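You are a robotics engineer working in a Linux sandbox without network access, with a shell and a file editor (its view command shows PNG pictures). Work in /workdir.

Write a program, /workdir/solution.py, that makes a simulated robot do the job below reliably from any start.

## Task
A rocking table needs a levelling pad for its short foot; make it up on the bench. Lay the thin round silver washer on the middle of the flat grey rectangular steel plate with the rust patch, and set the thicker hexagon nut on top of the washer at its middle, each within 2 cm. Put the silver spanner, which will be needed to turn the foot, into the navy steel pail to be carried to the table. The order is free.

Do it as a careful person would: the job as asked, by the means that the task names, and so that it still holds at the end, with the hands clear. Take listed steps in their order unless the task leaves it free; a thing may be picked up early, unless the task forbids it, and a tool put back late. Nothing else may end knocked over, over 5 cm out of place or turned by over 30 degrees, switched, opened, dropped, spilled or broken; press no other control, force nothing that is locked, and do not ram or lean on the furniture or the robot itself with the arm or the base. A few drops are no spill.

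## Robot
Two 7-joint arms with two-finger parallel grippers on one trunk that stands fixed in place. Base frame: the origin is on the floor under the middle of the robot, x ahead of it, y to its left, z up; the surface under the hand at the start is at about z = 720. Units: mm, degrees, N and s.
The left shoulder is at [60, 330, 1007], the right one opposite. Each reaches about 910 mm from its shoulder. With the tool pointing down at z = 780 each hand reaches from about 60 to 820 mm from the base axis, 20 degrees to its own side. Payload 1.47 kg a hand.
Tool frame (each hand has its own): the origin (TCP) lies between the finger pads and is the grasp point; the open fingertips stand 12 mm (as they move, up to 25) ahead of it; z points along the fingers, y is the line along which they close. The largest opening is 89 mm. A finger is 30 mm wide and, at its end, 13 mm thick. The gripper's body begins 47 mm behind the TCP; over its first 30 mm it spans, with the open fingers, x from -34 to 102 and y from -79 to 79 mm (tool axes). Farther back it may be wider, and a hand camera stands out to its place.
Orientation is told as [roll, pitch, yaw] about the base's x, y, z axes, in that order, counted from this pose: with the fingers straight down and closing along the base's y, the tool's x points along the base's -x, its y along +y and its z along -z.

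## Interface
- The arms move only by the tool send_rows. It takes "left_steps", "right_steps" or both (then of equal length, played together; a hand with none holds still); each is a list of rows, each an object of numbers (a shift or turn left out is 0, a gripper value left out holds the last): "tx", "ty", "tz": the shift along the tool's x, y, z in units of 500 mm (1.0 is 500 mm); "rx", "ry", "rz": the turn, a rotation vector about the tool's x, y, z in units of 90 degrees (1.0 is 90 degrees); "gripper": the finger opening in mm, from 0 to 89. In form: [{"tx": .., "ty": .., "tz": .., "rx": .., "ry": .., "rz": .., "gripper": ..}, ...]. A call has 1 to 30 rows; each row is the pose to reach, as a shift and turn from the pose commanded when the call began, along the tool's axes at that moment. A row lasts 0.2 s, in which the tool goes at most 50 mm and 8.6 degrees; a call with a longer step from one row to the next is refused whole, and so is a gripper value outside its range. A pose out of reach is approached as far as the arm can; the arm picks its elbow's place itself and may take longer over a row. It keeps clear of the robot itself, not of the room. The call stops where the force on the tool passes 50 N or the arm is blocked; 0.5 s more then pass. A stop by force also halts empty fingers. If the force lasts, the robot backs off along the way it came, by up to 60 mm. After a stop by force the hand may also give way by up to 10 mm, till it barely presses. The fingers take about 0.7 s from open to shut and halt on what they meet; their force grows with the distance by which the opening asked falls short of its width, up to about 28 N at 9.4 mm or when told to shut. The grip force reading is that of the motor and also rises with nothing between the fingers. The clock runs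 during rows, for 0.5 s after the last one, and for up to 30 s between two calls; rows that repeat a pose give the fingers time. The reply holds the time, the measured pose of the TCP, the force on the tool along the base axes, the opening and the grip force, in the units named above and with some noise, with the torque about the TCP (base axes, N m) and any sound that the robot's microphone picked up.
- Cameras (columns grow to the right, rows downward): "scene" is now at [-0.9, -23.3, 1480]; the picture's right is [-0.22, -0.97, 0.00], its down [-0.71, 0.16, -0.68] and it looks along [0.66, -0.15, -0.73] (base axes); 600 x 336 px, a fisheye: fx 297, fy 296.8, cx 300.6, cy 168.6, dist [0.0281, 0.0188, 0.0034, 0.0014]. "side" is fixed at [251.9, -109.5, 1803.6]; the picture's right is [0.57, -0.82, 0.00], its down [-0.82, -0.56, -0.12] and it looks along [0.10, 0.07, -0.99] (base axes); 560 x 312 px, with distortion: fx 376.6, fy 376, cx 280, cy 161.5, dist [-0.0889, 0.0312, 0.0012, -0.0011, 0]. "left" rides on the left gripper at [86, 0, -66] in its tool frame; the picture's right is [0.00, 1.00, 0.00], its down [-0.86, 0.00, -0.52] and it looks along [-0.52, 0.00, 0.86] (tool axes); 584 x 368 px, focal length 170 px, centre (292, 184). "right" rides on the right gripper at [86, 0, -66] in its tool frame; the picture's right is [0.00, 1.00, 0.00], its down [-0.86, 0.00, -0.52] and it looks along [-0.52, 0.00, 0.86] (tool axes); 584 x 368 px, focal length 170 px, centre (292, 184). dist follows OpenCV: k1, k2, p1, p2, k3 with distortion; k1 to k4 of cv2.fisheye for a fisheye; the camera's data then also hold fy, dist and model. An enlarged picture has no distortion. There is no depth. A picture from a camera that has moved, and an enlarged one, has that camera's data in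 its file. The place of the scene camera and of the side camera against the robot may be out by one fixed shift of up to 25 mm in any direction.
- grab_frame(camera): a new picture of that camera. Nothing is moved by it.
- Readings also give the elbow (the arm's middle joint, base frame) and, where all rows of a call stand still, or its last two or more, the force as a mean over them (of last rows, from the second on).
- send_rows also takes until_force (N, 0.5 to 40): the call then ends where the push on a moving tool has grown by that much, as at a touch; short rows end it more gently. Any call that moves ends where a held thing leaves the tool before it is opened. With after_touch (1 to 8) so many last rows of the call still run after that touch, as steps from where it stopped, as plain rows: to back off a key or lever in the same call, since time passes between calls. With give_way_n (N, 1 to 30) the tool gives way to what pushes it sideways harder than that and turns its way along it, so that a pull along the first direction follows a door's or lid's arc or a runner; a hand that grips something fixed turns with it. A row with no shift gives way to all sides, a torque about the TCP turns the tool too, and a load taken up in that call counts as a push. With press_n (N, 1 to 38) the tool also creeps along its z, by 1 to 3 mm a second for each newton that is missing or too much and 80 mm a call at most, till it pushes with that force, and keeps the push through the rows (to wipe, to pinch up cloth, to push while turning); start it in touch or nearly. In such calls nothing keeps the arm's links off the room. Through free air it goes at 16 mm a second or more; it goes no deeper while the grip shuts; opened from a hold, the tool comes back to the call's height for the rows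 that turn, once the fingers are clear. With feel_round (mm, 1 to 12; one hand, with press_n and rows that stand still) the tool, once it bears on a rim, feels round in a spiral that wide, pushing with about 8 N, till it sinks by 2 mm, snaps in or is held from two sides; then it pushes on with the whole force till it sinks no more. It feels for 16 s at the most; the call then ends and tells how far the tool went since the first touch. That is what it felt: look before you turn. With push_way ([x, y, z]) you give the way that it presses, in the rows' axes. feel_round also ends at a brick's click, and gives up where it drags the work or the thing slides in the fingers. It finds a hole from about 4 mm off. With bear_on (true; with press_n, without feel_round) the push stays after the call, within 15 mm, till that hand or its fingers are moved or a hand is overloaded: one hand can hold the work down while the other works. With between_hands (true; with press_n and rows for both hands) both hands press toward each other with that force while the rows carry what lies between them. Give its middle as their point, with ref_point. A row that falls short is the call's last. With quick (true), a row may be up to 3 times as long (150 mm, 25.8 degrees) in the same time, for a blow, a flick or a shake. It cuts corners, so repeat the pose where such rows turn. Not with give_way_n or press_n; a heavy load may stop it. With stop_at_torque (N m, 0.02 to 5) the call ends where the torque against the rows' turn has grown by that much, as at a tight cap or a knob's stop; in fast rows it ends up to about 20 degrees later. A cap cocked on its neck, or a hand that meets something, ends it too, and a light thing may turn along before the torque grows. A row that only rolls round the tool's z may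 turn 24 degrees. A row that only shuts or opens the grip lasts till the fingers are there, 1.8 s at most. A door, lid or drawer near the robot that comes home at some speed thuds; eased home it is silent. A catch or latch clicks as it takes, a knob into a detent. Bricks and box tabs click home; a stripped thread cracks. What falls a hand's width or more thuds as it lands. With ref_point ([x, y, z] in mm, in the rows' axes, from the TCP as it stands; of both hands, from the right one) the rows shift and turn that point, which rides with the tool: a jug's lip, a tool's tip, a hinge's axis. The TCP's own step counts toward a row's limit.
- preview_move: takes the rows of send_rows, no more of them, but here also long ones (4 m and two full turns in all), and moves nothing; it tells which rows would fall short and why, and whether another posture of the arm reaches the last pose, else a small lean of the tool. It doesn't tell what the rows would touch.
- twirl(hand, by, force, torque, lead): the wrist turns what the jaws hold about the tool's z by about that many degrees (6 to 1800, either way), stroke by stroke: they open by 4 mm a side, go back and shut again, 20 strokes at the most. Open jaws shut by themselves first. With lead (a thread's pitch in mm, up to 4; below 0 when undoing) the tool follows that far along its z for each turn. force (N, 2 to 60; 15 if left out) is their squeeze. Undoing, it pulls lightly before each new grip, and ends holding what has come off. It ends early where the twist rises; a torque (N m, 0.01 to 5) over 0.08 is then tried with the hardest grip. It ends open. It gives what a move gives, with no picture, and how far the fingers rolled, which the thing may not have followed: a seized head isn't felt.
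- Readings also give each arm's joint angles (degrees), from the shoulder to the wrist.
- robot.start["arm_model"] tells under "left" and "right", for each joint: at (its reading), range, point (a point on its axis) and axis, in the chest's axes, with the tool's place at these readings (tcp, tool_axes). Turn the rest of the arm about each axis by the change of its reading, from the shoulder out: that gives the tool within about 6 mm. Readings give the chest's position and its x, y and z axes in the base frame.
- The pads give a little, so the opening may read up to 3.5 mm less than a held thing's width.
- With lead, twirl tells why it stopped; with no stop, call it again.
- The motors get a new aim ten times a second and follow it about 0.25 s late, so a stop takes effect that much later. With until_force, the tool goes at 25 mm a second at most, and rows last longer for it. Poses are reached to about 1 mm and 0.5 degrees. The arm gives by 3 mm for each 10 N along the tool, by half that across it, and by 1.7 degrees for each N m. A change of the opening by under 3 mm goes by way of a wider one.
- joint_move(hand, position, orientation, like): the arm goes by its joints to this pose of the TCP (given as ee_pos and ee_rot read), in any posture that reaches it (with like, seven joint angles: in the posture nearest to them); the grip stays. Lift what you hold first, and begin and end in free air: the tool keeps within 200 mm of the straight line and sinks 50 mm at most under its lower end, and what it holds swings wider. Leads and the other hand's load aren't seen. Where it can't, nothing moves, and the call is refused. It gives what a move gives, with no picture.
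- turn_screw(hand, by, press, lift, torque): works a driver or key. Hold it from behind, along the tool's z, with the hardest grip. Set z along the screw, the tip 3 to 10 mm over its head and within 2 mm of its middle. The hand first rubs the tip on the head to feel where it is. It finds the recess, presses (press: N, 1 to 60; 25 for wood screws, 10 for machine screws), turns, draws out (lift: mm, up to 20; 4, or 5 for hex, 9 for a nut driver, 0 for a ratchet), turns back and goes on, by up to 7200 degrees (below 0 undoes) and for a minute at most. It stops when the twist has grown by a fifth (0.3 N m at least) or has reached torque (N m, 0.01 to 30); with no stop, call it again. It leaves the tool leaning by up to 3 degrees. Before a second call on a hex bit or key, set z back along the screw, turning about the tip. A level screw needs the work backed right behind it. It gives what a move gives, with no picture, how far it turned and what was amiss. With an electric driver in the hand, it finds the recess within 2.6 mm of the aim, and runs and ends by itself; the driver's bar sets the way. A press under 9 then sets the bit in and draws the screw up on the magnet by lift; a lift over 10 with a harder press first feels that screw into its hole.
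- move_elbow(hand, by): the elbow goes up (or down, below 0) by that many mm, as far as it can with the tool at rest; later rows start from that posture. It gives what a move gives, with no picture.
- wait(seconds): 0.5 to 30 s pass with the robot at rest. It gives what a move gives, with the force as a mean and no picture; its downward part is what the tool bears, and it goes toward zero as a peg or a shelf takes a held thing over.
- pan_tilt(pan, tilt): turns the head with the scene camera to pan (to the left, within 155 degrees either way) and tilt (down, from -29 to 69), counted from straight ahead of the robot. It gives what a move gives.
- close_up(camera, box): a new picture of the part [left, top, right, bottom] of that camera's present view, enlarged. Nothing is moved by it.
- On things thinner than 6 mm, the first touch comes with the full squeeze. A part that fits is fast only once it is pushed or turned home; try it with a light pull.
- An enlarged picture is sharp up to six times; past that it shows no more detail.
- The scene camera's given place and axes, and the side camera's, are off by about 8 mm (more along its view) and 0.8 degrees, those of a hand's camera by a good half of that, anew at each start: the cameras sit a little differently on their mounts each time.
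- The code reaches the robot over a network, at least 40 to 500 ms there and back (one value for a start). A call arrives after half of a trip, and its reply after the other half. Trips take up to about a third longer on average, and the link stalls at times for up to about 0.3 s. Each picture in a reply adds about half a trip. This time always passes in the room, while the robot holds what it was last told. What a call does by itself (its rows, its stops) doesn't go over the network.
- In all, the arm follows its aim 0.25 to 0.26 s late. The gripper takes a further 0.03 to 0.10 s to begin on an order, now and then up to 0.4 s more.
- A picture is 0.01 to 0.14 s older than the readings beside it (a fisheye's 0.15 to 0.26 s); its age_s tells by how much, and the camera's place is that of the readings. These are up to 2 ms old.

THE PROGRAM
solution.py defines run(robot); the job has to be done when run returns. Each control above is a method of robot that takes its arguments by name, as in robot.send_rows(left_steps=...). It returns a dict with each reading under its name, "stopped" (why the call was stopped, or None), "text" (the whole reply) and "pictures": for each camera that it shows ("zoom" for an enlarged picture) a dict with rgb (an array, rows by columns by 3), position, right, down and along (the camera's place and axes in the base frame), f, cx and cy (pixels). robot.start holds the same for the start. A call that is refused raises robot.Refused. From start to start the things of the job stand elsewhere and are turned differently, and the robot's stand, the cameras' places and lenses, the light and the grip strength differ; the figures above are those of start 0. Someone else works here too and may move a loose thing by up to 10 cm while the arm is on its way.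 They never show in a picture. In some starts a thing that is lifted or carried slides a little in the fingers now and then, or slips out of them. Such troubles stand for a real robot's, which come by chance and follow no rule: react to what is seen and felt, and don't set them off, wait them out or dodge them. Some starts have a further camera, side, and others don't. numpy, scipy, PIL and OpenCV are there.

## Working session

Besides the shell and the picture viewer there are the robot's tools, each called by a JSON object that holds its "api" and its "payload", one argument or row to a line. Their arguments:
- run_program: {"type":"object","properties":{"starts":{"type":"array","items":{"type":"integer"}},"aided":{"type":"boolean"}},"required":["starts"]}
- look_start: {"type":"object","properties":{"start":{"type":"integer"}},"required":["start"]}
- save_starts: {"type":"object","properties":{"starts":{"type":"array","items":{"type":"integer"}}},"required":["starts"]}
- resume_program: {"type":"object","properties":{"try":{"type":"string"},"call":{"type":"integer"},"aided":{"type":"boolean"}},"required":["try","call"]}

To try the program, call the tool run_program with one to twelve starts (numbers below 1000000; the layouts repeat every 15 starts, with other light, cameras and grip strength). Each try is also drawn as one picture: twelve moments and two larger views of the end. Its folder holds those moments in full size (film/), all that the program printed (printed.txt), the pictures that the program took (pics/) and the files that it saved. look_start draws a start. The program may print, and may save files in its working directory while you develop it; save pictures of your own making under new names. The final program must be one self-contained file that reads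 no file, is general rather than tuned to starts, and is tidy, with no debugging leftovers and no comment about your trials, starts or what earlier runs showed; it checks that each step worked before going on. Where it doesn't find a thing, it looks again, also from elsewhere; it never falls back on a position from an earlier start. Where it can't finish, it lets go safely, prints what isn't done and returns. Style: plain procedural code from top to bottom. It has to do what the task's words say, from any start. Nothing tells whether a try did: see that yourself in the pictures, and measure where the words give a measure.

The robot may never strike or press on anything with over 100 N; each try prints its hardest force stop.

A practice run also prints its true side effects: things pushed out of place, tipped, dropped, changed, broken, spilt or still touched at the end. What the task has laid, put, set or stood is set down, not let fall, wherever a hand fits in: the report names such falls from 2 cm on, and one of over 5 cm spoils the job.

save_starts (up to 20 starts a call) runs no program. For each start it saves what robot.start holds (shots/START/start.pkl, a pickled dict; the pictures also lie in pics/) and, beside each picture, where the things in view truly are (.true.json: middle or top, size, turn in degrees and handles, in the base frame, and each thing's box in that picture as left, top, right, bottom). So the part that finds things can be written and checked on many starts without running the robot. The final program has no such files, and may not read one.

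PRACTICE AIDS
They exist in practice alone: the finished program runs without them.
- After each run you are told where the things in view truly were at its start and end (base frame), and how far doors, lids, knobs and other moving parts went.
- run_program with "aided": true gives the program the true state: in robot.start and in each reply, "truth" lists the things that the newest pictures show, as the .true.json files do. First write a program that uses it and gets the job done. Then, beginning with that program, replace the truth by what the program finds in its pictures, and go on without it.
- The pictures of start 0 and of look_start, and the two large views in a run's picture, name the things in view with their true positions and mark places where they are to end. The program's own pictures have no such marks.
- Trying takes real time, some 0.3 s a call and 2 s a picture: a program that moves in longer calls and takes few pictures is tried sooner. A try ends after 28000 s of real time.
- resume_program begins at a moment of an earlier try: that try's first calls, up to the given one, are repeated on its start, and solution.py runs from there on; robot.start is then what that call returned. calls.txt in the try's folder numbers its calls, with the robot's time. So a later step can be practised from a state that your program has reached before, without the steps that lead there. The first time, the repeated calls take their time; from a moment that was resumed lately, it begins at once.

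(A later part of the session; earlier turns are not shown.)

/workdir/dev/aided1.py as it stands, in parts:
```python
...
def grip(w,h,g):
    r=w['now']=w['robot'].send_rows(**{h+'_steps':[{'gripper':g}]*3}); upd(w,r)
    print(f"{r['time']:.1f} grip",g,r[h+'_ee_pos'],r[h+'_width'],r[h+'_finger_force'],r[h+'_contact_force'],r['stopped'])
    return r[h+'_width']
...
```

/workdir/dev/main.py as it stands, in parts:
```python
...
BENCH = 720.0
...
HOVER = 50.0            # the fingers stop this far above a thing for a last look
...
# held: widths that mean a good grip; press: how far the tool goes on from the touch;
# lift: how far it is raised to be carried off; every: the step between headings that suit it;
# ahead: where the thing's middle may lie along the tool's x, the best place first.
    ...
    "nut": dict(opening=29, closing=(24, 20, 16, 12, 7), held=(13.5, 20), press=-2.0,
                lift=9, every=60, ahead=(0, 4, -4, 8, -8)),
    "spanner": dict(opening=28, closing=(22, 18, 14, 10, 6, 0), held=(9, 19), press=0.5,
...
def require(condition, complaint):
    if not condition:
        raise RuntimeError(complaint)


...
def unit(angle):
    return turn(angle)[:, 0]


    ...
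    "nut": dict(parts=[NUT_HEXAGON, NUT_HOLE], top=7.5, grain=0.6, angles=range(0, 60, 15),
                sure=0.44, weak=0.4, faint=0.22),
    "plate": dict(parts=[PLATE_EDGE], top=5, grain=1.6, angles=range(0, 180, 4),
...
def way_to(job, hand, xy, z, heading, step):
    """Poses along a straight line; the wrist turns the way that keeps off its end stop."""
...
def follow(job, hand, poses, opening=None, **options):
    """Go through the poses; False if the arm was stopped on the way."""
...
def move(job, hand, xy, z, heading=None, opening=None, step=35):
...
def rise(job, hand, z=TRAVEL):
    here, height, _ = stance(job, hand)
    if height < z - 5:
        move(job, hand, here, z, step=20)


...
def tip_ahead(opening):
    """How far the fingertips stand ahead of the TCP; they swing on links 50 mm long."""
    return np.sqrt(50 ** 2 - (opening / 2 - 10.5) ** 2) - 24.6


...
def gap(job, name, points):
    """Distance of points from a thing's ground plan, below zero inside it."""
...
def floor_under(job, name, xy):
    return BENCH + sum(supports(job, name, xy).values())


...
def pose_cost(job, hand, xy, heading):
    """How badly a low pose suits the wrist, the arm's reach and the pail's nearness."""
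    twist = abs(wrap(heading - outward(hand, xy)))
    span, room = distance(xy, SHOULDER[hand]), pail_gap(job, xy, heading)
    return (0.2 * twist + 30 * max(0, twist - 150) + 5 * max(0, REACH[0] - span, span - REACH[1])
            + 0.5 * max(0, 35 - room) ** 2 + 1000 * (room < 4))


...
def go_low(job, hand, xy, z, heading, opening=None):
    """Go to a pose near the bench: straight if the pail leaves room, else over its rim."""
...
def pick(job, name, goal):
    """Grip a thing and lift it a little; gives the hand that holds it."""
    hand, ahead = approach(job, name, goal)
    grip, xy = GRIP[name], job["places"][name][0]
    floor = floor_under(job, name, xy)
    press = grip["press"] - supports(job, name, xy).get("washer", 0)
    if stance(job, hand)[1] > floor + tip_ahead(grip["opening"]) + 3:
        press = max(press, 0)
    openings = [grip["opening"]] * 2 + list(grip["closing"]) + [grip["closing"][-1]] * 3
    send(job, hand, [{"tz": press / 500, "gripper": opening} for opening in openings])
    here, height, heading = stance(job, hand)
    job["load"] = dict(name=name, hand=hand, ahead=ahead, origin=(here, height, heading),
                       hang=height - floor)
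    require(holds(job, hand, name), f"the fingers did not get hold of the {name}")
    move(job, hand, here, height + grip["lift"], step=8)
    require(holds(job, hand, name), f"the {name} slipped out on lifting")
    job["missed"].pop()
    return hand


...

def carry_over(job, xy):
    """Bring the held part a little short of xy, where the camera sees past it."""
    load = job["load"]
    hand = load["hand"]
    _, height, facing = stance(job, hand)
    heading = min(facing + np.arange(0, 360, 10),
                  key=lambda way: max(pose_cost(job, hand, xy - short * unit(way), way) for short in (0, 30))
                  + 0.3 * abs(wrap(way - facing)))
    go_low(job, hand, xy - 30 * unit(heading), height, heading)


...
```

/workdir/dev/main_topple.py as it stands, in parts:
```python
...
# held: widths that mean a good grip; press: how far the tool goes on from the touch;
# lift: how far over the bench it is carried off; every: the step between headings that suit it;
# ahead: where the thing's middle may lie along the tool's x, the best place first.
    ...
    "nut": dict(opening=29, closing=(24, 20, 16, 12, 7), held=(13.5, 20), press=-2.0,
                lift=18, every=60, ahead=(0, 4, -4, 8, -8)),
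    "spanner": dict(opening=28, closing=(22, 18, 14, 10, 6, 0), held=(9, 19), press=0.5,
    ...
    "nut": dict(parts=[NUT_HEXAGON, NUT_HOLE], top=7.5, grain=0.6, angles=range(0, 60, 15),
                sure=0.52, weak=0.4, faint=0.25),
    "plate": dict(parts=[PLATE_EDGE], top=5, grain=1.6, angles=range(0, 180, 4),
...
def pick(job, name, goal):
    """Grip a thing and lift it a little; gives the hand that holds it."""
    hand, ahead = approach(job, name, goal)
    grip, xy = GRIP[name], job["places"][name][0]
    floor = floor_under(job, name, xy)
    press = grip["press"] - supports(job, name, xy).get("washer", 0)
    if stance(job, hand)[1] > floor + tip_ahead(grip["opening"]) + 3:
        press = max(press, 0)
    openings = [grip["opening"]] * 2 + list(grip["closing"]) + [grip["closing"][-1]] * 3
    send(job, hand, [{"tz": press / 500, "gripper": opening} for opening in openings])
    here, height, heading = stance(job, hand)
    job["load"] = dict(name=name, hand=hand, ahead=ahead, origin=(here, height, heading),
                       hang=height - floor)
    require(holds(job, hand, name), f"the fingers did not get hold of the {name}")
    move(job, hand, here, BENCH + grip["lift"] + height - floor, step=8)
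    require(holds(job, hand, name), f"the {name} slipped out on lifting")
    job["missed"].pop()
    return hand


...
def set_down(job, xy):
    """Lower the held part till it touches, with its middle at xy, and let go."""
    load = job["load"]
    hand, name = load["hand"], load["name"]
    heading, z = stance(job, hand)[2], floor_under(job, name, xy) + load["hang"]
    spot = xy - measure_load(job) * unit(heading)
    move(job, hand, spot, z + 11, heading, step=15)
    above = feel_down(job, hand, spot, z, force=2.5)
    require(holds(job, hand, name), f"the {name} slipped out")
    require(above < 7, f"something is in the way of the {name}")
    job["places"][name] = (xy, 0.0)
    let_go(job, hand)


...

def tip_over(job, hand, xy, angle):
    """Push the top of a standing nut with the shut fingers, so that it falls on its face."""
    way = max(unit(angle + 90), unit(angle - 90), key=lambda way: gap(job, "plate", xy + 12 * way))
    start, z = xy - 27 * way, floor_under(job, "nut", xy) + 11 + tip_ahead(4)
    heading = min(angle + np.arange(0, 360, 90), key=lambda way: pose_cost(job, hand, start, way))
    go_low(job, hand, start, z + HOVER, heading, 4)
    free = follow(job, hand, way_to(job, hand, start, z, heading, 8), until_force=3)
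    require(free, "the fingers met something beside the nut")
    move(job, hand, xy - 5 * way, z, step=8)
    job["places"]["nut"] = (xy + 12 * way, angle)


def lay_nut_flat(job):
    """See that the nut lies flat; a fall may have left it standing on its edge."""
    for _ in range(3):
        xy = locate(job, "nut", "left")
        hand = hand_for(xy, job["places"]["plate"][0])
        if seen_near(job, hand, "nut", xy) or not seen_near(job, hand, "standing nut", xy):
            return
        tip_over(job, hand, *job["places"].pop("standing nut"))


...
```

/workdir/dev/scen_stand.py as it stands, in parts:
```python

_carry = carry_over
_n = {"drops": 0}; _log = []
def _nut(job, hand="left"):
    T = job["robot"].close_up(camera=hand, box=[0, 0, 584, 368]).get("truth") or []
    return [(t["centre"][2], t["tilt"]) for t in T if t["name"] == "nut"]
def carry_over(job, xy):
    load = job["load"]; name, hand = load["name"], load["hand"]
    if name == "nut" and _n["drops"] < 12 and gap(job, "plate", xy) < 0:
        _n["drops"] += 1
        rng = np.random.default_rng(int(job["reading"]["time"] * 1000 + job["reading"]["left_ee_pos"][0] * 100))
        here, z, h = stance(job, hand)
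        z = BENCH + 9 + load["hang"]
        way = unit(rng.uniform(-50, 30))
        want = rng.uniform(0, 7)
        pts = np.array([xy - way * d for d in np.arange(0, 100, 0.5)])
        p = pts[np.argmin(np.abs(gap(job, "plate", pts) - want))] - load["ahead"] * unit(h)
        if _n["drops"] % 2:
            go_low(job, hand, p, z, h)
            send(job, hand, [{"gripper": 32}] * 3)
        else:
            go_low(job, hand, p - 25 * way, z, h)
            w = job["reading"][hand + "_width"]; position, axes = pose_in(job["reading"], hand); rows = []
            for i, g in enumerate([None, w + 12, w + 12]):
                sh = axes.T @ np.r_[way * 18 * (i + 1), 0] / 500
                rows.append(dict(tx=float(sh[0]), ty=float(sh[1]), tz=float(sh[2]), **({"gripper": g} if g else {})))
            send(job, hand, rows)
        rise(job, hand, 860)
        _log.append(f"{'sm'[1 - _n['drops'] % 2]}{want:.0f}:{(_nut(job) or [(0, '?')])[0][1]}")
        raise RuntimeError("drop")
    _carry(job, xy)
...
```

{"api": "run_program", "payload": {
  "starts": [0,1,3,5,9,13],
  "aided": true
}}

```text
start 0: the program ran to its end; ended at 489 s after 383 calls; force stops 0; side effects: none; picture: runs/033_start0/film.png
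truly, at the start (base frame, mm): washer middle [351.0, 204.0, 721.0], turned 10.0 degrees; steel hanger plate middle [388.0, 15.0, 722.0], turned -35.0 degrees; nut middle [278.0, 15.0, 724.0], turned 176.0 degrees; spanner middle [302.0, -127.0, 724.0], turned 8.0 degrees; navy steel pail middle [620.0, -181.0, 795.0], turned -7.0 degrees
truly, at the end (base frame, mm): washer middle [401.0, 3.0, 726.0], turned 11.0 degrees; steel hanger plate middle [401.0, 3.0, 722.0], turned -34.0 degrees; nut middle [402.0, 4.0, 732.0], turned -178.0 degrees; spanner middle [302.0, -127.0, 724.0], turned 8.0 degrees; navy steel pail middle [620.0, -181.0, 795.0], turned -7.0 degrees
The washer is 1 mm off the plate's middle, the nut 1 mm off the washer's.
stacked True s0:0 m0:28 s3:0 m6:0 s1:28 m5:18 s4:26 m6:0 s6:21 m4:0 s6:21 m3:29

start 1: the program ran to its end; ended at 523 s after 414 calls; force stops 0; side effects: none; picture: runs/033_start1/film.png
truly, at the start (base frame, mm): washer middle [399.0, 180.0, 721.0], turned -7.0 degrees; steel hanger plate middle [475.0, 127.0, 722.0], turned -118.0 degrees; nut middle [339.0, -17.0, 724.0], turned 22.0 degrees; spanner middle [385.0, -204.0, 724.0], turned -79.0 degrees; navy steel pail middle [659.0, -185.0, 795.0], turned -72.0 degrees
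truly, at the end (base frame, mm): washer middle [476.0, 127.0, 726.0], turned -6.0 degrees; steel hanger plate middle [476.0, 126.0, 722.0], turned -117.0 degrees; nut middle [477.0, 126.0, 732.0], turned 42.0 degrees; spanner middle [385.0, -204.0, 724.0], turned -79.0 degrees; navy steel pail middle [659.0, -185.0, 795.0], turned -72.0 degrees
The washer is 1 mm off the plate's middle, the nut 1 mm off the washer's.
stacked True s4:22 m7:0 s5:21 m4:23 s1:0 m6:0 s3:19 m2:22 s2:27 m2:18 s5:27 m6:0

start 3: the program ran to its end; ended at 547 s after 337 calls; force stops 0; side effects: clamp nut tipped; picture: runs/033_start3/film.png
truly, at the start (base frame, mm): washer middle [370.0, 352.0, 721.0], turned -54.0 degrees; steel hanger plate middle [437.0, 166.0, 722.0], turned -70.0 degrees; nut middle [322.0, 180.0, 724.0], turned -14.0 degrees; spanner middle [268.0, -28.0, 724.0], turned 137.0 degrees; navy steel pail middle [467.0, -165.0, 795.0], turned 2.0 degrees; chrome heat shield middle [625.0, 285.0, 728.0], turned -76.0 degrees
truly, at the end (base frame, mm): washer middle [437.0, 166.0, 726.0], turned -53.0 degrees; steel hanger plate middle [437.0, 166.0, 722.0], turned -70.0 degrees; nut middle [386.0, 174.0, 728.0], turned -2.0 degrees; spanner middle [268.0, -28.0, 724.0], turned 137.0 degrees; navy steel pail middle [467.0, -165.0, 795.0], turned 2.0 degrees; chrome heat shield middle [625.0, 285.0, 728.0], turned -76.0 degrees
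At 539 s: the nut is nowhere to be seen.
stacked False s4:24 m4:90

start 5: the program ran to its end; ended at 520 s after 347 calls; force stops 0; side effects: clamp nut tipped; picture: runs/033_start5/film.png
truly, at the start (base frame, mm): washer middle [412.0, 233.0, 721.0], turned 16.0 degrees; steel hanger plate middle [466.0, 84.0, 722.0], turned -19.0 degrees; nut middle [306.0, 116.0, 724.0], turned -172.0 degrees; spanner middle [355.0, -145.0, 724.0], turned -56.0 degrees; navy steel pail middle [602.0, -156.0, 795.0], turned -20.0 degrees
truly, at the end (base frame, mm): washer middle [465.0, 83.0, 726.0], turned 25.0 degrees; steel hanger plate middle [466.0, 84.0, 722.0], turned -19.0 degrees; nut middle [396.0, 96.0, 728.0], turned -158.0 degrees; spanner middle [355.0, -145.0, 724.0], turned -56.0 degrees; navy steel pail middle [602.0, -156.0, 795.0], turned -20.0 degrees
At 102 s: the washer slipped out.
At 512 s: the nut is nowhere to be seen.
stacked False s5:90

start 9: the program ran to its end; ended at 612 s after 472 calls; force stops 0; side effects: clamp nut tipped; picture: runs/033_start9/film.png
truly, at the start (base frame, mm): washer middle [376.0, 130.0, 721.0], turned -64.0 degrees; steel hanger plate middle [530.0, 105.0, 722.0], turned -115.0 degrees; nut middle [345.0, 59.0, 724.0], turned 111.0 degrees; spanner middle [418.0, -26.0, 724.0], turned 169.0 degrees; navy steel pail middle [694.0, -97.0, 795.0], turned -91.0 degrees; chrome heat shield middle [675.0, 235.0, 728.0], turned -76.0 degrees
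truly, at the end (base frame, mm): washer middle [532.0, 105.0, 726.0], turned -64.0 degrees; steel hanger plate middle [530.0, 105.0, 722.0], turned -115.0 degrees; nut middle [470.0, 78.0, 729.0], turned 134.0 degrees; spanner middle [418.0, -26.0, 724.0], turned 169.0 degrees; navy steel pail middle [694.0, -97.0, 795.0], turned -91.0 degrees
At 606 s: the nut is nowhere to be seen.
stacked False s4:25 m6:0 s5:21 m4:23 s2:27 m5:62

start 13: the program ran to its end; ended at 844 s after 567 calls; force stops 0; side effects: clamp nut tipped; picture: runs/033_start13/film.png
truly, at the start (base frame, mm): washer middle [326.0, 254.0, 721.0], turned -126.0 degrees; steel hanger plate middle [415.0, 203.0, 722.0], turned 101.0 degrees; nut middle [263.0, 72.0, 724.0], turned 10.0 degrees; spanner middle [325.0, -40.0, 724.0], turned 108.0 degrees; navy steel pail middle [623.0, -205.0, 795.0], turned -7.0 degrees
truly, at the end (base frame, mm): washer middle [430.0, 208.0, 726.0], turned -124.0 degrees; steel hanger plate middle [430.0, 209.0, 722.0], turned 104.0 degrees; nut middle [380.0, 264.0, 728.0], turned 46.0 degrees; spanner middle [325.0, -40.0, 724.0], turned 108.0 degrees; navy steel pail middle [623.0, -205.0, 795.0], turned -7.0 degrees; chrome heat shield middle [625.0, 235.0, 728.0], turned -76.0 degrees
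At 837 s: the nut is nowhere to be seen.
stacked False s1:28 m7:19 s3:27 m2:23 s4:34 m4:0 s6:25 m6:18 s4:24 m5:21 s5:90
```

```bash
cd /workdir && cp dev/main.py dev/main_notopple.py && sed -i 's/lift=9, every=60/lift=14, every=60/' dev/main_notopple.py && python3 - <<'E'
s=open('/workdir/dev/main_topple.py').read()
def rep(a,b):
    global s
    assert s.count(a)==1,a
    s=s.replace(a,b)
rep('lift=18, every=60','lift=14, every=60')
rep('sure=0.52, weak=0.4, faint=0.25','sure=0.44, weak=0.4, faint=0.22')
rep('''    move(job, hand, here, BENCH + grip["lift"] + height - floor, step=8)
''','''    move(job, hand, here, height + grip["lift"], step=8)
''')
rep('# lift: how far over the bench it is carried off;','# lift: how far it is raised to be carried off;')
rep('''    move(job, hand, spot, z + 11, heading, step=15)
''','''    move(job, hand, spot, z + 8, heading, step=15)
''')
i=s.index('def tip_over(');j=s.index('def lay_nut_flat(')
s=s[:i]+'''def tip_over(job, hand, xy, angle):
    """Tip a standing nut back toward the plate it rolled off, by a rising push of the shut fingers."""
    ahead = min(unit(angle + 90), unit(angle - 90), key=lambda way: gap(job, "plate", xy + 12 * way))
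    start, z = xy - 25 * ahead, floor_under(job, "nut", xy) + tip_ahead(4)
    heading = min(angle + np.arange(0, 360, 90), key=lambda way: pose_cost(job, hand, start, way))
    go_low(job, hand, start, z + HOVER, heading, 4)
    free = follow(job, hand, way_to(job, hand, start, z + 4, heading, 8), until_force=3)
    require(free, "the fingers met something beside the nut")
    move(job, hand, xy - 8 * ahead, z + 17, step=5)
    job["places"]["nut"] = (xy + 12 * ahead, angle)


'''+s[j:]
open('/workdir/dev/main.py','w').write(s)
E
python3 - <<'E'
s=open('/workdir/dev/scen_stand.py').read()
s=s.replace('_carry = carry_over\n','_carry, _tip = carry_over, tip_over\n').replace('_n = {"drops": 0}','_n = {"drops": 0, "tips": 0}')
s=s.replace('def carry_over(job, xy):','''def tip_over(job, hand, xy, angle):
    _n["tips"] += 1
    _tip(job, hand, xy, angle)
    rise(job, hand, 860)
    _log.append(f"TIP(gap {gap(job, 'plate', xy):.0f})->{(_nut(job, hand) or [(0, '?')])[0][1]}")
def carry_over(job, xy):''')
s=s.replace('_n["drops"] < 12','_n["drops"] < 14 and _n["tips"] < 3').replace('BENCH + 9 + load','BENCH + 14 + load').replace('rng.uniform(0, 7)','rng.uniform(2.5, 6.5)')
open('/workdir/dev/scen_stand.py','w').write(s)
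E
cat dev/main.py dev/scen_stand.py dev/debug_tail.py > solution.py; python3 -c "import ast;ast.parse(open('solution.py').read())"
```

```text
(no output)
```

{"api": "run_program", "payload": {
  "starts": [0,1,3,5,9,13],
  "aided": true
}}

```text
start 0: the program ran to its end; ended at 466 s after 377 calls; force stops 0; side effects: none; picture: runs/034_start0/film.png
truly, at the start (base frame, mm): washer middle [351.0, 204.0, 721.0], turned 10.0 degrees; steel hanger plate middle [388.0, 15.0, 722.0], turned -35.0 degrees; nut middle [278.0, 15.0, 724.0], turned 176.0 degrees; spanner middle [302.0, -127.0, 724.0], turned 8.0 degrees; navy steel pail middle [620.0, -181.0, 795.0], turned -7.0 degrees
truly, at the end (base frame, mm): washer middle [391.0, 13.0, 726.0], turned 11.0 degrees; steel hanger plate middle [390.0, 13.0, 722.0], turned -34.0 degrees; nut middle [391.0, 12.0, 732.0], turned -89.0 degrees; spanner middle [302.0, -127.0, 724.0], turned 8.0 degrees; navy steel pail middle [620.0, -181.0, 795.0], turned -7.0 degrees
The washer is 1 mm off the plate's middle, the nut 0 mm off the washer's.
stacked True s5:25 m4:90 TIP(gap 11)->121 TIP(gap 4)->159 s5:0 m5:0 s3:26 m3:0 s4:19 m3:90 TIP(gap 10)->54 TIP(gap 3)->24

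start 1: the program ran to its end; ended at 697 s after 549 calls; force stops 0; side effects: clamp nut tipped; picture: runs/034_start1/film.png
truly, at the start (base frame, mm): washer middle [399.0, 180.0, 721.0], turned -7.0 degrees; steel hanger plate middle [475.0, 127.0, 722.0], turned -118.0 degrees; nut middle [339.0, -17.0, 724.0], turned 22.0 degrees; spanner middle [385.0, -204.0, 724.0], turned -79.0 degrees; navy steel pail middle [659.0, -185.0, 795.0], turned -72.0 degrees
truly, at the end (base frame, mm): washer middle [485.0, 117.0, 726.0], turned -6.0 degrees; steel hanger plate middle [485.0, 117.0, 722.0], turned -118.0 degrees; nut middle [488.0, 113.0, 732.0], turned -57.0 degrees; spanner middle [385.0, -204.0, 724.0], turned -79.0 degrees; navy steel pail middle [659.0, -185.0, 795.0], turned -72.0 degrees
The washer is 0 mm off the plate's middle, the nut 5 mm off the washer's.
stacked True s6:90 TIP(gap 10)->0 m6:0 s3:22 m4:21 s3:26 m3:22 s4:0 m5:0 s4:180 m6:180 s3:155 m4:90 TIP(gap 7)->121 TIP(gap -3)->146

start 3: the program ran to its end; ended at 396 s after 278 calls; force stops 0; side effects: clamp nut tipped; picture: runs/034_start3/film.png
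truly, at the start (base frame, mm): washer middle [370.0, 352.0, 721.0], turned -54.0 degrees; steel hanger plate middle [437.0, 166.0, 722.0], turned -70.0 degrees; nut middle [322.0, 180.0, 724.0], turned -14.0 degrees; spanner middle [268.0, -28.0, 724.0], turned 137.0 degrees; navy steel pail middle [467.0, -165.0, 795.0], turned 2.0 degrees; chrome heat shield middle [625.0, 285.0, 728.0], turned -76.0 degrees
truly, at the end (base frame, mm): washer middle [438.0, 165.0, 726.0], turned -53.0 degrees; steel hanger plate middle [437.0, 166.0, 722.0], turned -70.0 degrees; nut middle [439.0, 163.0, 732.0], turned 179.0 degrees; spanner middle [268.0, -28.0, 724.0], turned 137.0 degrees; navy steel pail middle [467.0, -165.0, 795.0], turned 2.0 degrees; chrome heat shield middle [625.0, 285.0, 728.0], turned -76.0 degrees
The washer is 1 mm off the plate's middle, the nut 2 mm off the washer's.
stacked True s3:180 m5:180 s6:161 m6:180 s4:90 TIP(gap 14)->90 TIP(gap 14)->90 TIP(gap 14)->158

start 5: the program ran to its end; ended at 688 s after 481 calls; force stops 0; side effects: clamp nut tipped; picture: runs/034_start5/film.png
truly, at the start (base frame, mm): washer middle [412.0, 233.0, 721.0], turned 16.0 degrees; steel hanger plate middle [466.0, 84.0, 722.0], turned -19.0 degrees; nut middle [306.0, 116.0, 724.0], turned -172.0 degrees; spanner middle [355.0, -145.0, 724.0], turned -56.0 degrees; navy steel pail middle [602.0, -156.0, 795.0], turned -20.0 degrees
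truly, at the end (base frame, mm): washer middle [467.0, 84.0, 726.0], turned 16.0 degrees; steel hanger plate middle [466.0, 84.0, 722.0], turned -19.0 degrees; nut middle [407.0, 115.0, 729.0], turned -119.0 degrees; spanner middle [355.0, -145.0, 724.0], turned -56.0 degrees; navy steel pail middle [602.0, -156.0, 795.0], turned -20.0 degrees
At 681 s: the nut is nowhere to be seen.
stacked False s5:90 TIP(gap 21)->0 m3:0 s5:22 m4:90 TIP(gap 9)->0 s5:90 TIP(gap 10)->54

start 9: the program ran to its end; ended at 529 s after 394 calls; force stops 0; side effects: clamp nut tipped; picture: runs/034_start9/film.png
truly, at the start (base frame, mm): washer middle [376.0, 130.0, 721.0], turned -64.0 degrees; steel hanger plate middle [530.0, 105.0, 722.0], turned -115.0 degrees; nut middle [345.0, 59.0, 724.0], turned 111.0 degrees; spanner middle [418.0, -26.0, 724.0], turned 169.0 degrees; navy steel pail middle [694.0, -97.0, 795.0], turned -91.0 degrees; chrome heat shield middle [675.0, 235.0, 728.0], turned -76.0 degrees
truly, at the end (base frame, mm): washer middle [531.0, 104.0, 726.0], turned -64.0 degrees; steel hanger plate middle [530.0, 105.0, 722.0], turned -115.0 degrees; nut middle [492.0, 111.0, 729.0], turned 116.0 degrees; spanner middle [418.0, -26.0, 724.0], turned 169.0 degrees; navy steel pail middle [694.0, -97.0, 795.0], turned -91.0 degrees
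At 524 s: the nut is nowhere to be seen.
stacked False s5:90 TIP(gap 13)->90 TIP(gap 7)->44

start 13: the program ran to its end; ended at 662 s after 478 calls; force stops 0; side effects: clamp nut tipped; picture: runs/034_start13/film.png
truly, at the start (base frame, mm): washer middle [326.0, 254.0, 721.0], turned -126.0 degrees; steel hanger plate middle [415.0, 203.0, 722.0], turned 101.0 degrees; nut middle [263.0, 72.0, 724.0], turned 10.0 degrees; spanner middle [325.0, -40.0, 724.0], turned 108.0 degrees; navy steel pail middle [623.0, -205.0, 795.0], turned -7.0 degrees
truly, at the end (base frame, mm): washer middle [416.0, 202.0, 726.0], turned -123.0 degrees; steel hanger plate middle [415.0, 203.0, 722.0], turned 101.0 degrees; nut middle [417.0, 202.0, 732.0], turned 42.0 degrees; spanner middle [325.0, -40.0, 724.0], turned 108.0 degrees; navy steel pail middle [623.0, -205.0, 795.0], turned -7.0 degrees; chrome heat shield middle [625.0, 235.0, 728.0], turned -76.0 degrees
At 105 s: the washer slipped out.
At 376 s: the left hand stopped in row 2 (left hand): the held thing left the tool; the commanded pose is now the measured one.
At 534 s: the fingers met something beside the nut.
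At 564 s: the fingers met something beside the nut.
At 617 s: the left hand stopped in row 2 (left hand): the held thing left the tool; the commanded pose is now the measured one.
The washer is 1 mm off the plate's middle, the nut 1 mm off the washer's.
stacked True s5:23 m3:25 s5:180 m3:180 s3:159 m5:90 TIP(gap 18)->180 s6:0 m3:0 s6:19 m5:90 TIP(gap 10)->180
```

```bash
cd /workdir; ls dev; cat dev/mk.sh; wc dev/main.py dev/main_notopple.py; sed -n 1,330p dev/main.py
```

```text
aided1.py
aided2.py
cal.py
debug_tail.py
ev.py
ev2.py
lay.py
main.py
main_notopple.py
main_topple.py
main_v1.py
main_v2.py
main_v3.py
mat.py
mk.sh
mont.py
mounts.json
off.py
q1.py
q10.py
q11.py
q12.py
q13.py
q14.py
q15.py
q16.py
q17.py
q18.py
q2.py
q3.py
q4.py
q5.py
q6.py
q7.py
q8.py
q9.py
scen_carry.py
scen_near.py
scen_pad.py
scen_stand.py
tr.py
trace.py
u.py
vis.py
#!/bin/sh
cd /workdir
if [ "$1" = debug ]; then cat dev/main.py dev/debug_tail.py > solution.py; else cp dev/main.py solution.py; fi
python3 -m pyflakes solution.py 2>/dev/null; python3 -c "import ast;ast.parse(open('/workdir/solution.py').read())"; wc -l solution.py
  956  5554 43050 dev/main.py
  927  5325 41496 dev/main_notopple.py
 1883 10879 84546 total
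"""Put the spanner into the pail, and stack washer and nut on the middle of the plate.

Units are mm, degrees and N in the base frame. The fingers always point straight
down; a hand's heading is the direction of its tool x axis, where its camera sits.
A step that does not work raises RuntimeError and is tried again from a fresh look.
"""
import cv2
import numpy as np
from scipy.optimize import least_squares
from scipy.spatial.transform import Rotation

BENCH = 720.0
TRAVEL = 935.0          # the fingers clear the pail's rim at this height
HIGH = 1015.0           # here even a dangling spanner clears it
HOVER = 50.0            # the fingers stop this far above a thing for a last look
SIDE = {"left": 1, "right": -1}
SHOULDER = {"left": np.array([60.0, 330.0]), "right": np.array([60.0, -330.0])}
PARKING = {"left": np.array([320.0, 380.0]), "right": np.array([320.0, -380.0])}
PLAIN_POSTURE = [0, -20, 0, 110, 0, 90, 0]
REACH = (210.0, 690.0)  # distance from the shoulder at which a hand works on the bench
WORK_AREA = np.array([[130.0, -600.0], [820.0, 500.0]])
PLATE_THICKNESS, WASHER_THICKNESS, PAIL_FLOOR = 5.0, 2.5, 4.0

# Ground plans, as a rectangle's half length and half width and a rounding about it.
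PLAN = {"washer": (0, 0, 12), "nut": (0, 0, 9.5), "plate": (49, 24, 11),
        "spanner": (73, 0, 15), "pail": (0, 0, 100)}

# The hand's body, knuckles and camera seen from above, in the tool frame.
HAND_PLAN = np.array([(x, side * y) for side in (1, -1) for x, y in (
    (-52, 0), (-50, 14), (-45, 27), (-36, 50), (0, 67), (36, 50), (75, 16), (110, 16))])

# opening: on the approach; closing: the openings asked for, one after the other;
# held: widths that mean a good grip; press: how far the tool goes on from the touch;
# lift: how far it is raised to be carried off; every: the step between headings that suit it;
# ahead: where the thing's middle may lie along the tool's x, the best place first.
# The thin washer needs a light grip. The spanner is held off its middle, so that the
# camera too fits into the pail, and on the ring's side, where its shaft does not taper.
GRIP = {
    "washer": dict(opening=36, closing=(32, 28, 24, 20), held=(21.8, 26), press=1.0,
                   lift=30, every=10, ahead=(0, 4, -4, 7, -7)),
    "nut": dict(opening=29, closing=(24, 20, 16, 12, 7), held=(13.5, 20), press=-2.0,
                lift=14, every=60, ahead=(0, 4, -4, 8, -8)),
    "spanner": dict(opening=28, closing=(22, 18, 14, 10, 6, 0), held=(9, 19), press=0.5,
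                    lift=25, every=360, ahead=(30,)),
}


# ---------------------------------------------------------------- plane geometry

def require(condition, complaint):
    if not condition:
        raise RuntimeError(complaint)


def wrap(angle):
    return (angle + 180) % 360 - 180


def turn(angle):
    c, s = np.cos(np.radians(angle)), np.sin(np.radians(angle))
    return np.array([[c, -s], [s, c]])


def unit(angle):
    return turn(angle)[:, 0]


def bearing(start, end):
    dx, dy = np.subtract(end, start)
    return np.degrees(np.arctan2(dy, dx))


def distance(a, b):
    return float(np.linalg.norm(np.subtract(a, b)))


def arc(x, y, radius, first=0, last=360, corners=73):
    angles = np.radians(np.linspace(first, last, corners))
    return np.column_stack([x + radius * np.cos(angles), y + radius * np.sin(angles)])


def outline(spacing, *lines):
    """Rows of x, y and line direction, evenly spaced along the given polylines."""
    rows = []
    for line in map(np.array, lines):
        way = np.r_[0, np.cumsum(np.linalg.norm(np.diff(line, axis=0), axis=1))]
        marks = np.linspace(0, way[-1], int(way[-1] / spacing) + 2)
        points = np.column_stack([np.interp(marks, way, column) for column in line.T])
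        dx, dy = np.diff(points, axis=0).T
        rows.append(np.column_stack([(points[1:] + points[:-1]) / 2,
                                     np.degrees(np.arctan2(dy, dx))]))
    return np.vstack(rows)


# ---------------------------------------------------------------- what things look like

WASHER_RIM = outline(0.6, arc(0, 0, 12))
WASHER_HOLE = outline(0.6, arc(0, 0, 6.5))
NUT_HEXAGON = outline(0.6, arc(0, 0, 9.35, corners=7))
NUT_HOLE = outline(0.6, arc(0, 0, 4.3))
PLATE_EDGE = outline(1.2, np.vstack([arc(49, 24, 11, 0, 90), arc(-49, 24, 11, 90, 180),
                                     arc(-49, -24, 11, 180, 270), arc(49, -24, 11, 270, 360),
                                     [(60, 24)]]), arc(48, 0, 4.3), arc(-48, 0, 4.3))
SPANNER_SHAFT = outline(1.2, [(-66, -6), (0, -6.2), (40, -8), (62, -11)],
                        [(-66, 6), (-30, 5), (40, 5.4), (60, 7.5)])
SPANNER_HEAD = outline(1.2, [(62, -11), (66, -13.3), (72, -14.8), (78, -13.8), (83, -10.5),
                             (86.5, -4.5), (72.5, -7.2), (68.5, -3), (67.5, 1), (69, 5.8),
                             (82.5, 9.8), (79, 13.2), (73, 14.5), (67, 13), (60, 7.5)])
SPANNER_RING = outline(1.2, arc(-77.3, 0.5, 10.3, 35, 325), arc(-77.3, 0.5, 7))
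PAIL_RIM = outline(1.4, arc(0, 0, 92.1), arc(0, 0, 99.6))

# Of a nut that stands on its edge, the top facet shows: two ends and two bulging sides.
FACET_ENDS = outline(0.5, *[[(x, -3), (x, 3)] for x in (-4.6, 4.6)])
FACET_SIDES = outline(0.5, *[[(-4.4, 3 * y), (0, 3.6 * y), (4.4, 3 * y)] for y in (-1, 1)])

# Between the fingers the camera sees the nut's near side too, and only part of the spanner.
NUT_FOOT = outline(0.6, [(4.7, -8.1), (11.3, -8.1), (16, 0), (11.3, 8.1), (4.7, 8.1)])
SHAFT_IN_VIEW = SPANNER_SHAFT[SPANNER_SHAFT[:, 0] > -10]
SPANNER_NECK = outline(0.6, arc(73, 0, 14.4, 145, 222))
HEAD_IN_VIEW = np.vstack([SPANNER_NECK, SPANNER_HEAD[SPANNER_HEAD[:, 0] < 76]])

# parts: outlines that must all show; top: their height above the thing's floor;
# grain: mm a pixel for the rough search; lies: mirrorings and turns tried besides;
# sure, weak and faint: the least score for a thing at a new place, at an expected one,
# and at one where it has only just been seen.
SHAPE = {
    "washer": dict(parts=[WASHER_RIM, WASHER_HOLE], top=2.5, grain=0.7,
                   sure=0.58, weak=0.45, faint=0.3),
    "nut": dict(parts=[NUT_HEXAGON, NUT_HOLE], top=7.5, grain=0.6, angles=range(0, 60, 15),
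                sure=0.44, weak=0.4, faint=0.22),
    "plate": dict(parts=[PLATE_EDGE], top=5, grain=1.6, angles=range(0, 180, 4),
                  sure=0.6, weak=0.42),
    "spanner": dict(parts=[SPANNER_SHAFT, np.vstack([SPANNER_HEAD, SPANNER_RING])], top=5,
                    grain=1.6, angles=range(0, 180, 3), sure=0.6, weak=0.4, faint=0.3,
                    lies=[(1, 0), (-1, 0), (1, 180), (-1, 180)]),
    "pail": dict(parts=[PAIL_RIM], top=148, grain=1.8, sure=0.5, weak=0.27),
    "standing nut": dict(parts=[FACET_ENDS, FACET_SIDES], top=16, grain=0.5,
                         angles=range(0, 180, 15), sure=0.53, weak=0.5),
    "washer rim": dict(parts=[WASHER_RIM], top=2.5, grain=0.6, weak=0.45),
    "nut hole": dict(parts=[NUT_HOLE], top=7.5, grain=0.5, weak=0.6),
    "held washer": dict(parts=[WASHER_RIM, WASHER_HOLE], top=2.5, grain=0.7, weak=0.25),
    "held nut": dict(parts=[np.vstack([NUT_HEXAGON, NUT_HOLE, NUT_FOOT])], top=7.5, grain=0.6,
                     angles=[-6, 0, 6], weak=0.25),
    "held spanner": dict(parts=[SHAFT_IN_VIEW, HEAD_IN_VIEW], top=5, grain=1.0,
                         angles=range(-6, 7, 2), lies=[(1, 0), (-1, 0)], weak=0.45),
}


# ---------------------------------------------------------------- pictures

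def corrected(picture, mount):
    """A picture with its camera's pose, put right by the mount's shift and turn."""
    frame = np.column_stack([picture["right"], picture["down"], picture["along"]])
    return dict(rgb=np.asarray(picture["rgb"]), f=picture["f"],
                middle=np.array([picture["cx"], picture["cy"]]),
                eye=picture["position"] + frame @ mount[:3],
                frame=frame @ Rotation.from_rotvec(mount[3:], degrees=True).as_matrix())


def to_pixel(view, xy, z):
    local = (np.insert(np.asarray(xy, float), 2, z, axis=-1) - view["eye"]) @ view["frame"]
    return view["middle"] + view["f"] * local[..., :2] / np.maximum(local[..., 2:], 1e-3)


def to_plane(view, pixels, z):
    rays = np.insert((pixels - view["middle"]) / view["f"], 2, 1, axis=-1) @ view["frame"].T
    return view["eye"][:2] + rays[..., :2] * (z - view["eye"][2]) / np.minimum(rays[..., 2:], -1e-3)


def top_view(view, low, high, z, grain):
    """The level plane at height z as seen from above, in log shades, and what of it is in view."""
    grid = np.dstack(np.meshgrid(*[np.arange(a, b + grain, grain) for a, b in zip(low, high)]))
    pixels = (to_pixel(view, grid, z) - 0.5).astype(np.float32)
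    seen = ((pixels >= 0) & (pixels <= np.array(view["rgb"].shape[1::-1]) - 1)).all(axis=2)
    rgb = cv2.remap(view["rgb"], pixels, None, cv2.INTER_LINEAR, borderMode=cv2.BORDER_REPLICATE)
    return np.log(rgb.astype(np.float32) + 12), seen


def edge_field(view, low, high, z, grain):
    """Edge directions as doubled angles, since bare metal may show brighter or darker."""
    shade, seen = top_view(view, low, high, z, grain)
    shade = cv2.GaussianBlur(shade, (0, 0), 1.0)
    gx = cv2.Sobel(shade, cv2.CV_32F, 1, 0, scale=1 / 8)
    gy = cv2.Sobel(shade, cv2.CV_32F, 0, 1, scale=1 / 8)
    weight = seen / ((gx * gx + gy * gy).mean(axis=2) + 0.002)
    return np.dstack([(gy * gy - gx * gx).mean(axis=2) * weight,
                      (-2 * gx * gy).mean(axis=2) * weight]).astype(np.float32)


def turned(part, angle):
    """An outline's points after a turn, and its directions as doubled angles."""
    twice = np.radians(2 * (part[:, 2] + angle))
    return part[:, :2] @ turn(angle).T, np.column_stack([np.cos(twice), np.sin(twice)])


def extent(name):
    return max(np.hypot(part[:, 0], part[:, 1]).max() for part in SHAPE[name]["parts"])


def joint_score(scores):
    return (np.mean(scores, axis=0) + np.min(scores, axis=0)) / 2


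def rough_matches(view, name, low, high, z, heading=0):
    """The three likeliest places of a shape in an area, as score, place and angle."""
    shape = SHAPE[name]
    grain, angles = shape["grain"], heading + np.array(shape.get("angles", [0]))
    half = int(extent(name) / grain) + 2
    field = edge_field(view, low - half * grain, high + half * grain, z, grain)
    maps = []
    for angle in angles:
        scores = []
        for part in shape["parts"]:
            points, ways = turned(part, angle)
            cols, rows = np.round(points / grain).astype(int).T + half
            stencil = np.zeros((2 * half + 1, 2 * half + 1, 2), np.float32)
            np.add.at(stencil, (rows, cols), ways / len(ways))
            scores.append(cv2.matchTemplate(field, stencil, cv2.TM_CCORR))
        maps.append(joint_score(scores))
    best, which = np.max(maps, axis=0), np.argmax(maps, axis=0)
    matches = []
    for _ in range(3):
        _, score, _, (col, row) = cv2.minMaxLoc(best)
        matches.append((score, low + grain * np.array([col, row]), angles[which[row, col]]))
        cv2.circle(best, (col, row), half // 2, -1, -1)
    return matches


def fine_match(view, name, xy, angle, z):
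    """Score, place and angle of the best fit near a rough match."""
    shape, size = SHAPE[name], extent(name)
    grain = 0.38 * shape["grain"]
    low = xy - size - 12
    field = edge_field(view, low, xy + size + 12, z, grain)
    shifts = np.mgrid[-2:3, -2:3].reshape(2, -1).T
    twists = np.arange(-2, 3) if "angles" in shape else np.zeros(1)
    fits = []
    for face, about in shape.get("lies", [(1, 0)]):
        fit = (0, xy, angle + about)
        for step in grain * np.array([2.5, 1.5, 1.0, 0.5]):
            places, trials = fit[1] + step * shifts, []
            for trial in fit[2] + twists * np.degrees(step / size):
                scores = []
                for part in shape["parts"]:
                    points, ways = turned(part * [1, face, face], trial)
                    cells = ((places[:, None] + points - low) / grain).astype(np.float32)
                    edges = cv2.remap(field, cells, None, cv2.INTER_LINEAR)
                    scores.append((edges * ways).sum(axis=2).mean(axis=1))
                score = joint_score(scores)
                trials.append((score.max(), places[score.argmax()], trial))
            fit = max(trials, key=lambda found: found[0])
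        fits.append(fit)
    return max(fits, key=lambda found: found[0])


def best_match(view, name, xy, radius, z, heading=0):
    rough = rough_matches(view, name, xy - radius, xy + radius, z, heading)
    return max((fine_match(view, name, place, angle, z) for score, place, angle in rough
                if score >= min(rough[0][0], 0.8 * rough[0][0])), key=lambda found: found[0])


def texture_pairs(views, low, high, slack):
    """Pixels at which two views show the same patch of the bench top."""
    maps = []
    for view in views:
        shade, seen = top_view(view, low, high, BENCH, 1.0)
        grey = shade.mean(axis=2)
        detail = cv2.GaussianBlur(grey, (0, 0), 1) - cv2.GaussianBlur(grey, (0, 0), 6)
        maps.append((np.clip(detail, -0.12, 0.12), seen))
    (first, first_seen), (second, second_seen) = maps
    half, border, pairs = 20, 20 + slack, []
    for row in range(border, first.shape[0] - border, half):
        for col in range(border, first.shape[1] - border, half):
            patch = np.s_[row - half:row + half + 1, col - half:col + half + 1]
            if not (first_seen[patch].all() and second_seen[patch].all()):
                continue
            window = second[row - border:row + border + 1, col - border:col + border + 1]
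            score = cv2.matchTemplate(window, first[patch], cv2.TM_CCOEFF_NORMED)
            _, best, _, (x, y) = cv2.minMaxLoc(score)
            if best > 0.6 and 0 < x < 2 * slack and 0 < y < 2 * slack:
                before, after = score[[y, y - 1], [x - 1, x]], score[[y, y + 1], [x + 1, x]]
                peak = (before - after) / (2 * (before + after - 2 * best) - 1e-9) + [x, y] - slack
                pairs.append([(col, row), peak + (col, row)])
    places = low + np.reshape(pairs, (-1, 2, 2))
    return to_pixel(views[0], places[:, 0], BENCH), to_pixel(views[1], places[:, 1], BENCH)


def mount_misfit(mount, pictures, pairs):
    views = [corrected(picture, mount) for picture in pictures]
    gaps = [(to_plane(views[a], in_a, BENCH) - to_plane(views[b], in_b, BENCH)).ravel()
            for (a, b), (in_a, in_b) in pairs.items()]
    return np.concatenate(gaps + [mount / [10, 10, 10, 1, 1, 1]])


def fit_mount(pictures, middle):
    """The camera's error that makes all views of the bench agree, and how many patches do."""
    mount = np.zeros(6)
    for slack in (40, 6):
        views = [corrected(picture, mount) for picture in pictures]
        pairs = {(a, b): texture_pairs([views[a], views[b]], middle - 180 - slack,
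                                       middle + 180 + slack, slack)
                 for b in range(len(views)) for a in range(b)}
        for scale in (4, 1, 0.4):
            mount = least_squares(mount_misfit, mount, args=(pictures, pairs),
                                  loss="cauchy", f_scale=scale).x
    gaps = np.linalg.norm(mount_misfit(mount, pictures, pairs)[:-6].reshape(-1, 2), axis=1)
    return mount, int((gaps < 1).sum())


# ---------------------------------------------------------------- moving

def pose_in(reading, hand):
    turned_by = Rotation.from_euler("xyz", reading[hand + "_ee_rot"], degrees=True).as_matrix()
    return np.array(reading[hand + "_ee_pos"], float), turned_by @ np.diag([-1.0, 1.0, -1.0])


def stance(job, hand):
    """A hand's place on the ground plan, its height and its heading."""
    position, axes = pose_in(job["reading"], hand)
    return position[:2], position[2], np.degrees(np.arctan2(axes[1, 0], axes[0, 0]))


def outward(hand, xy):
    return bearing(SHOULDER[hand], xy)


def way_to(job, hand, xy, z, heading, step):
    """Poses along a straight line; the wrist turns the way that keeps off its end stop."""
    here, height, facing = stance(job, hand)
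    xy = np.asarray(xy, float)
```

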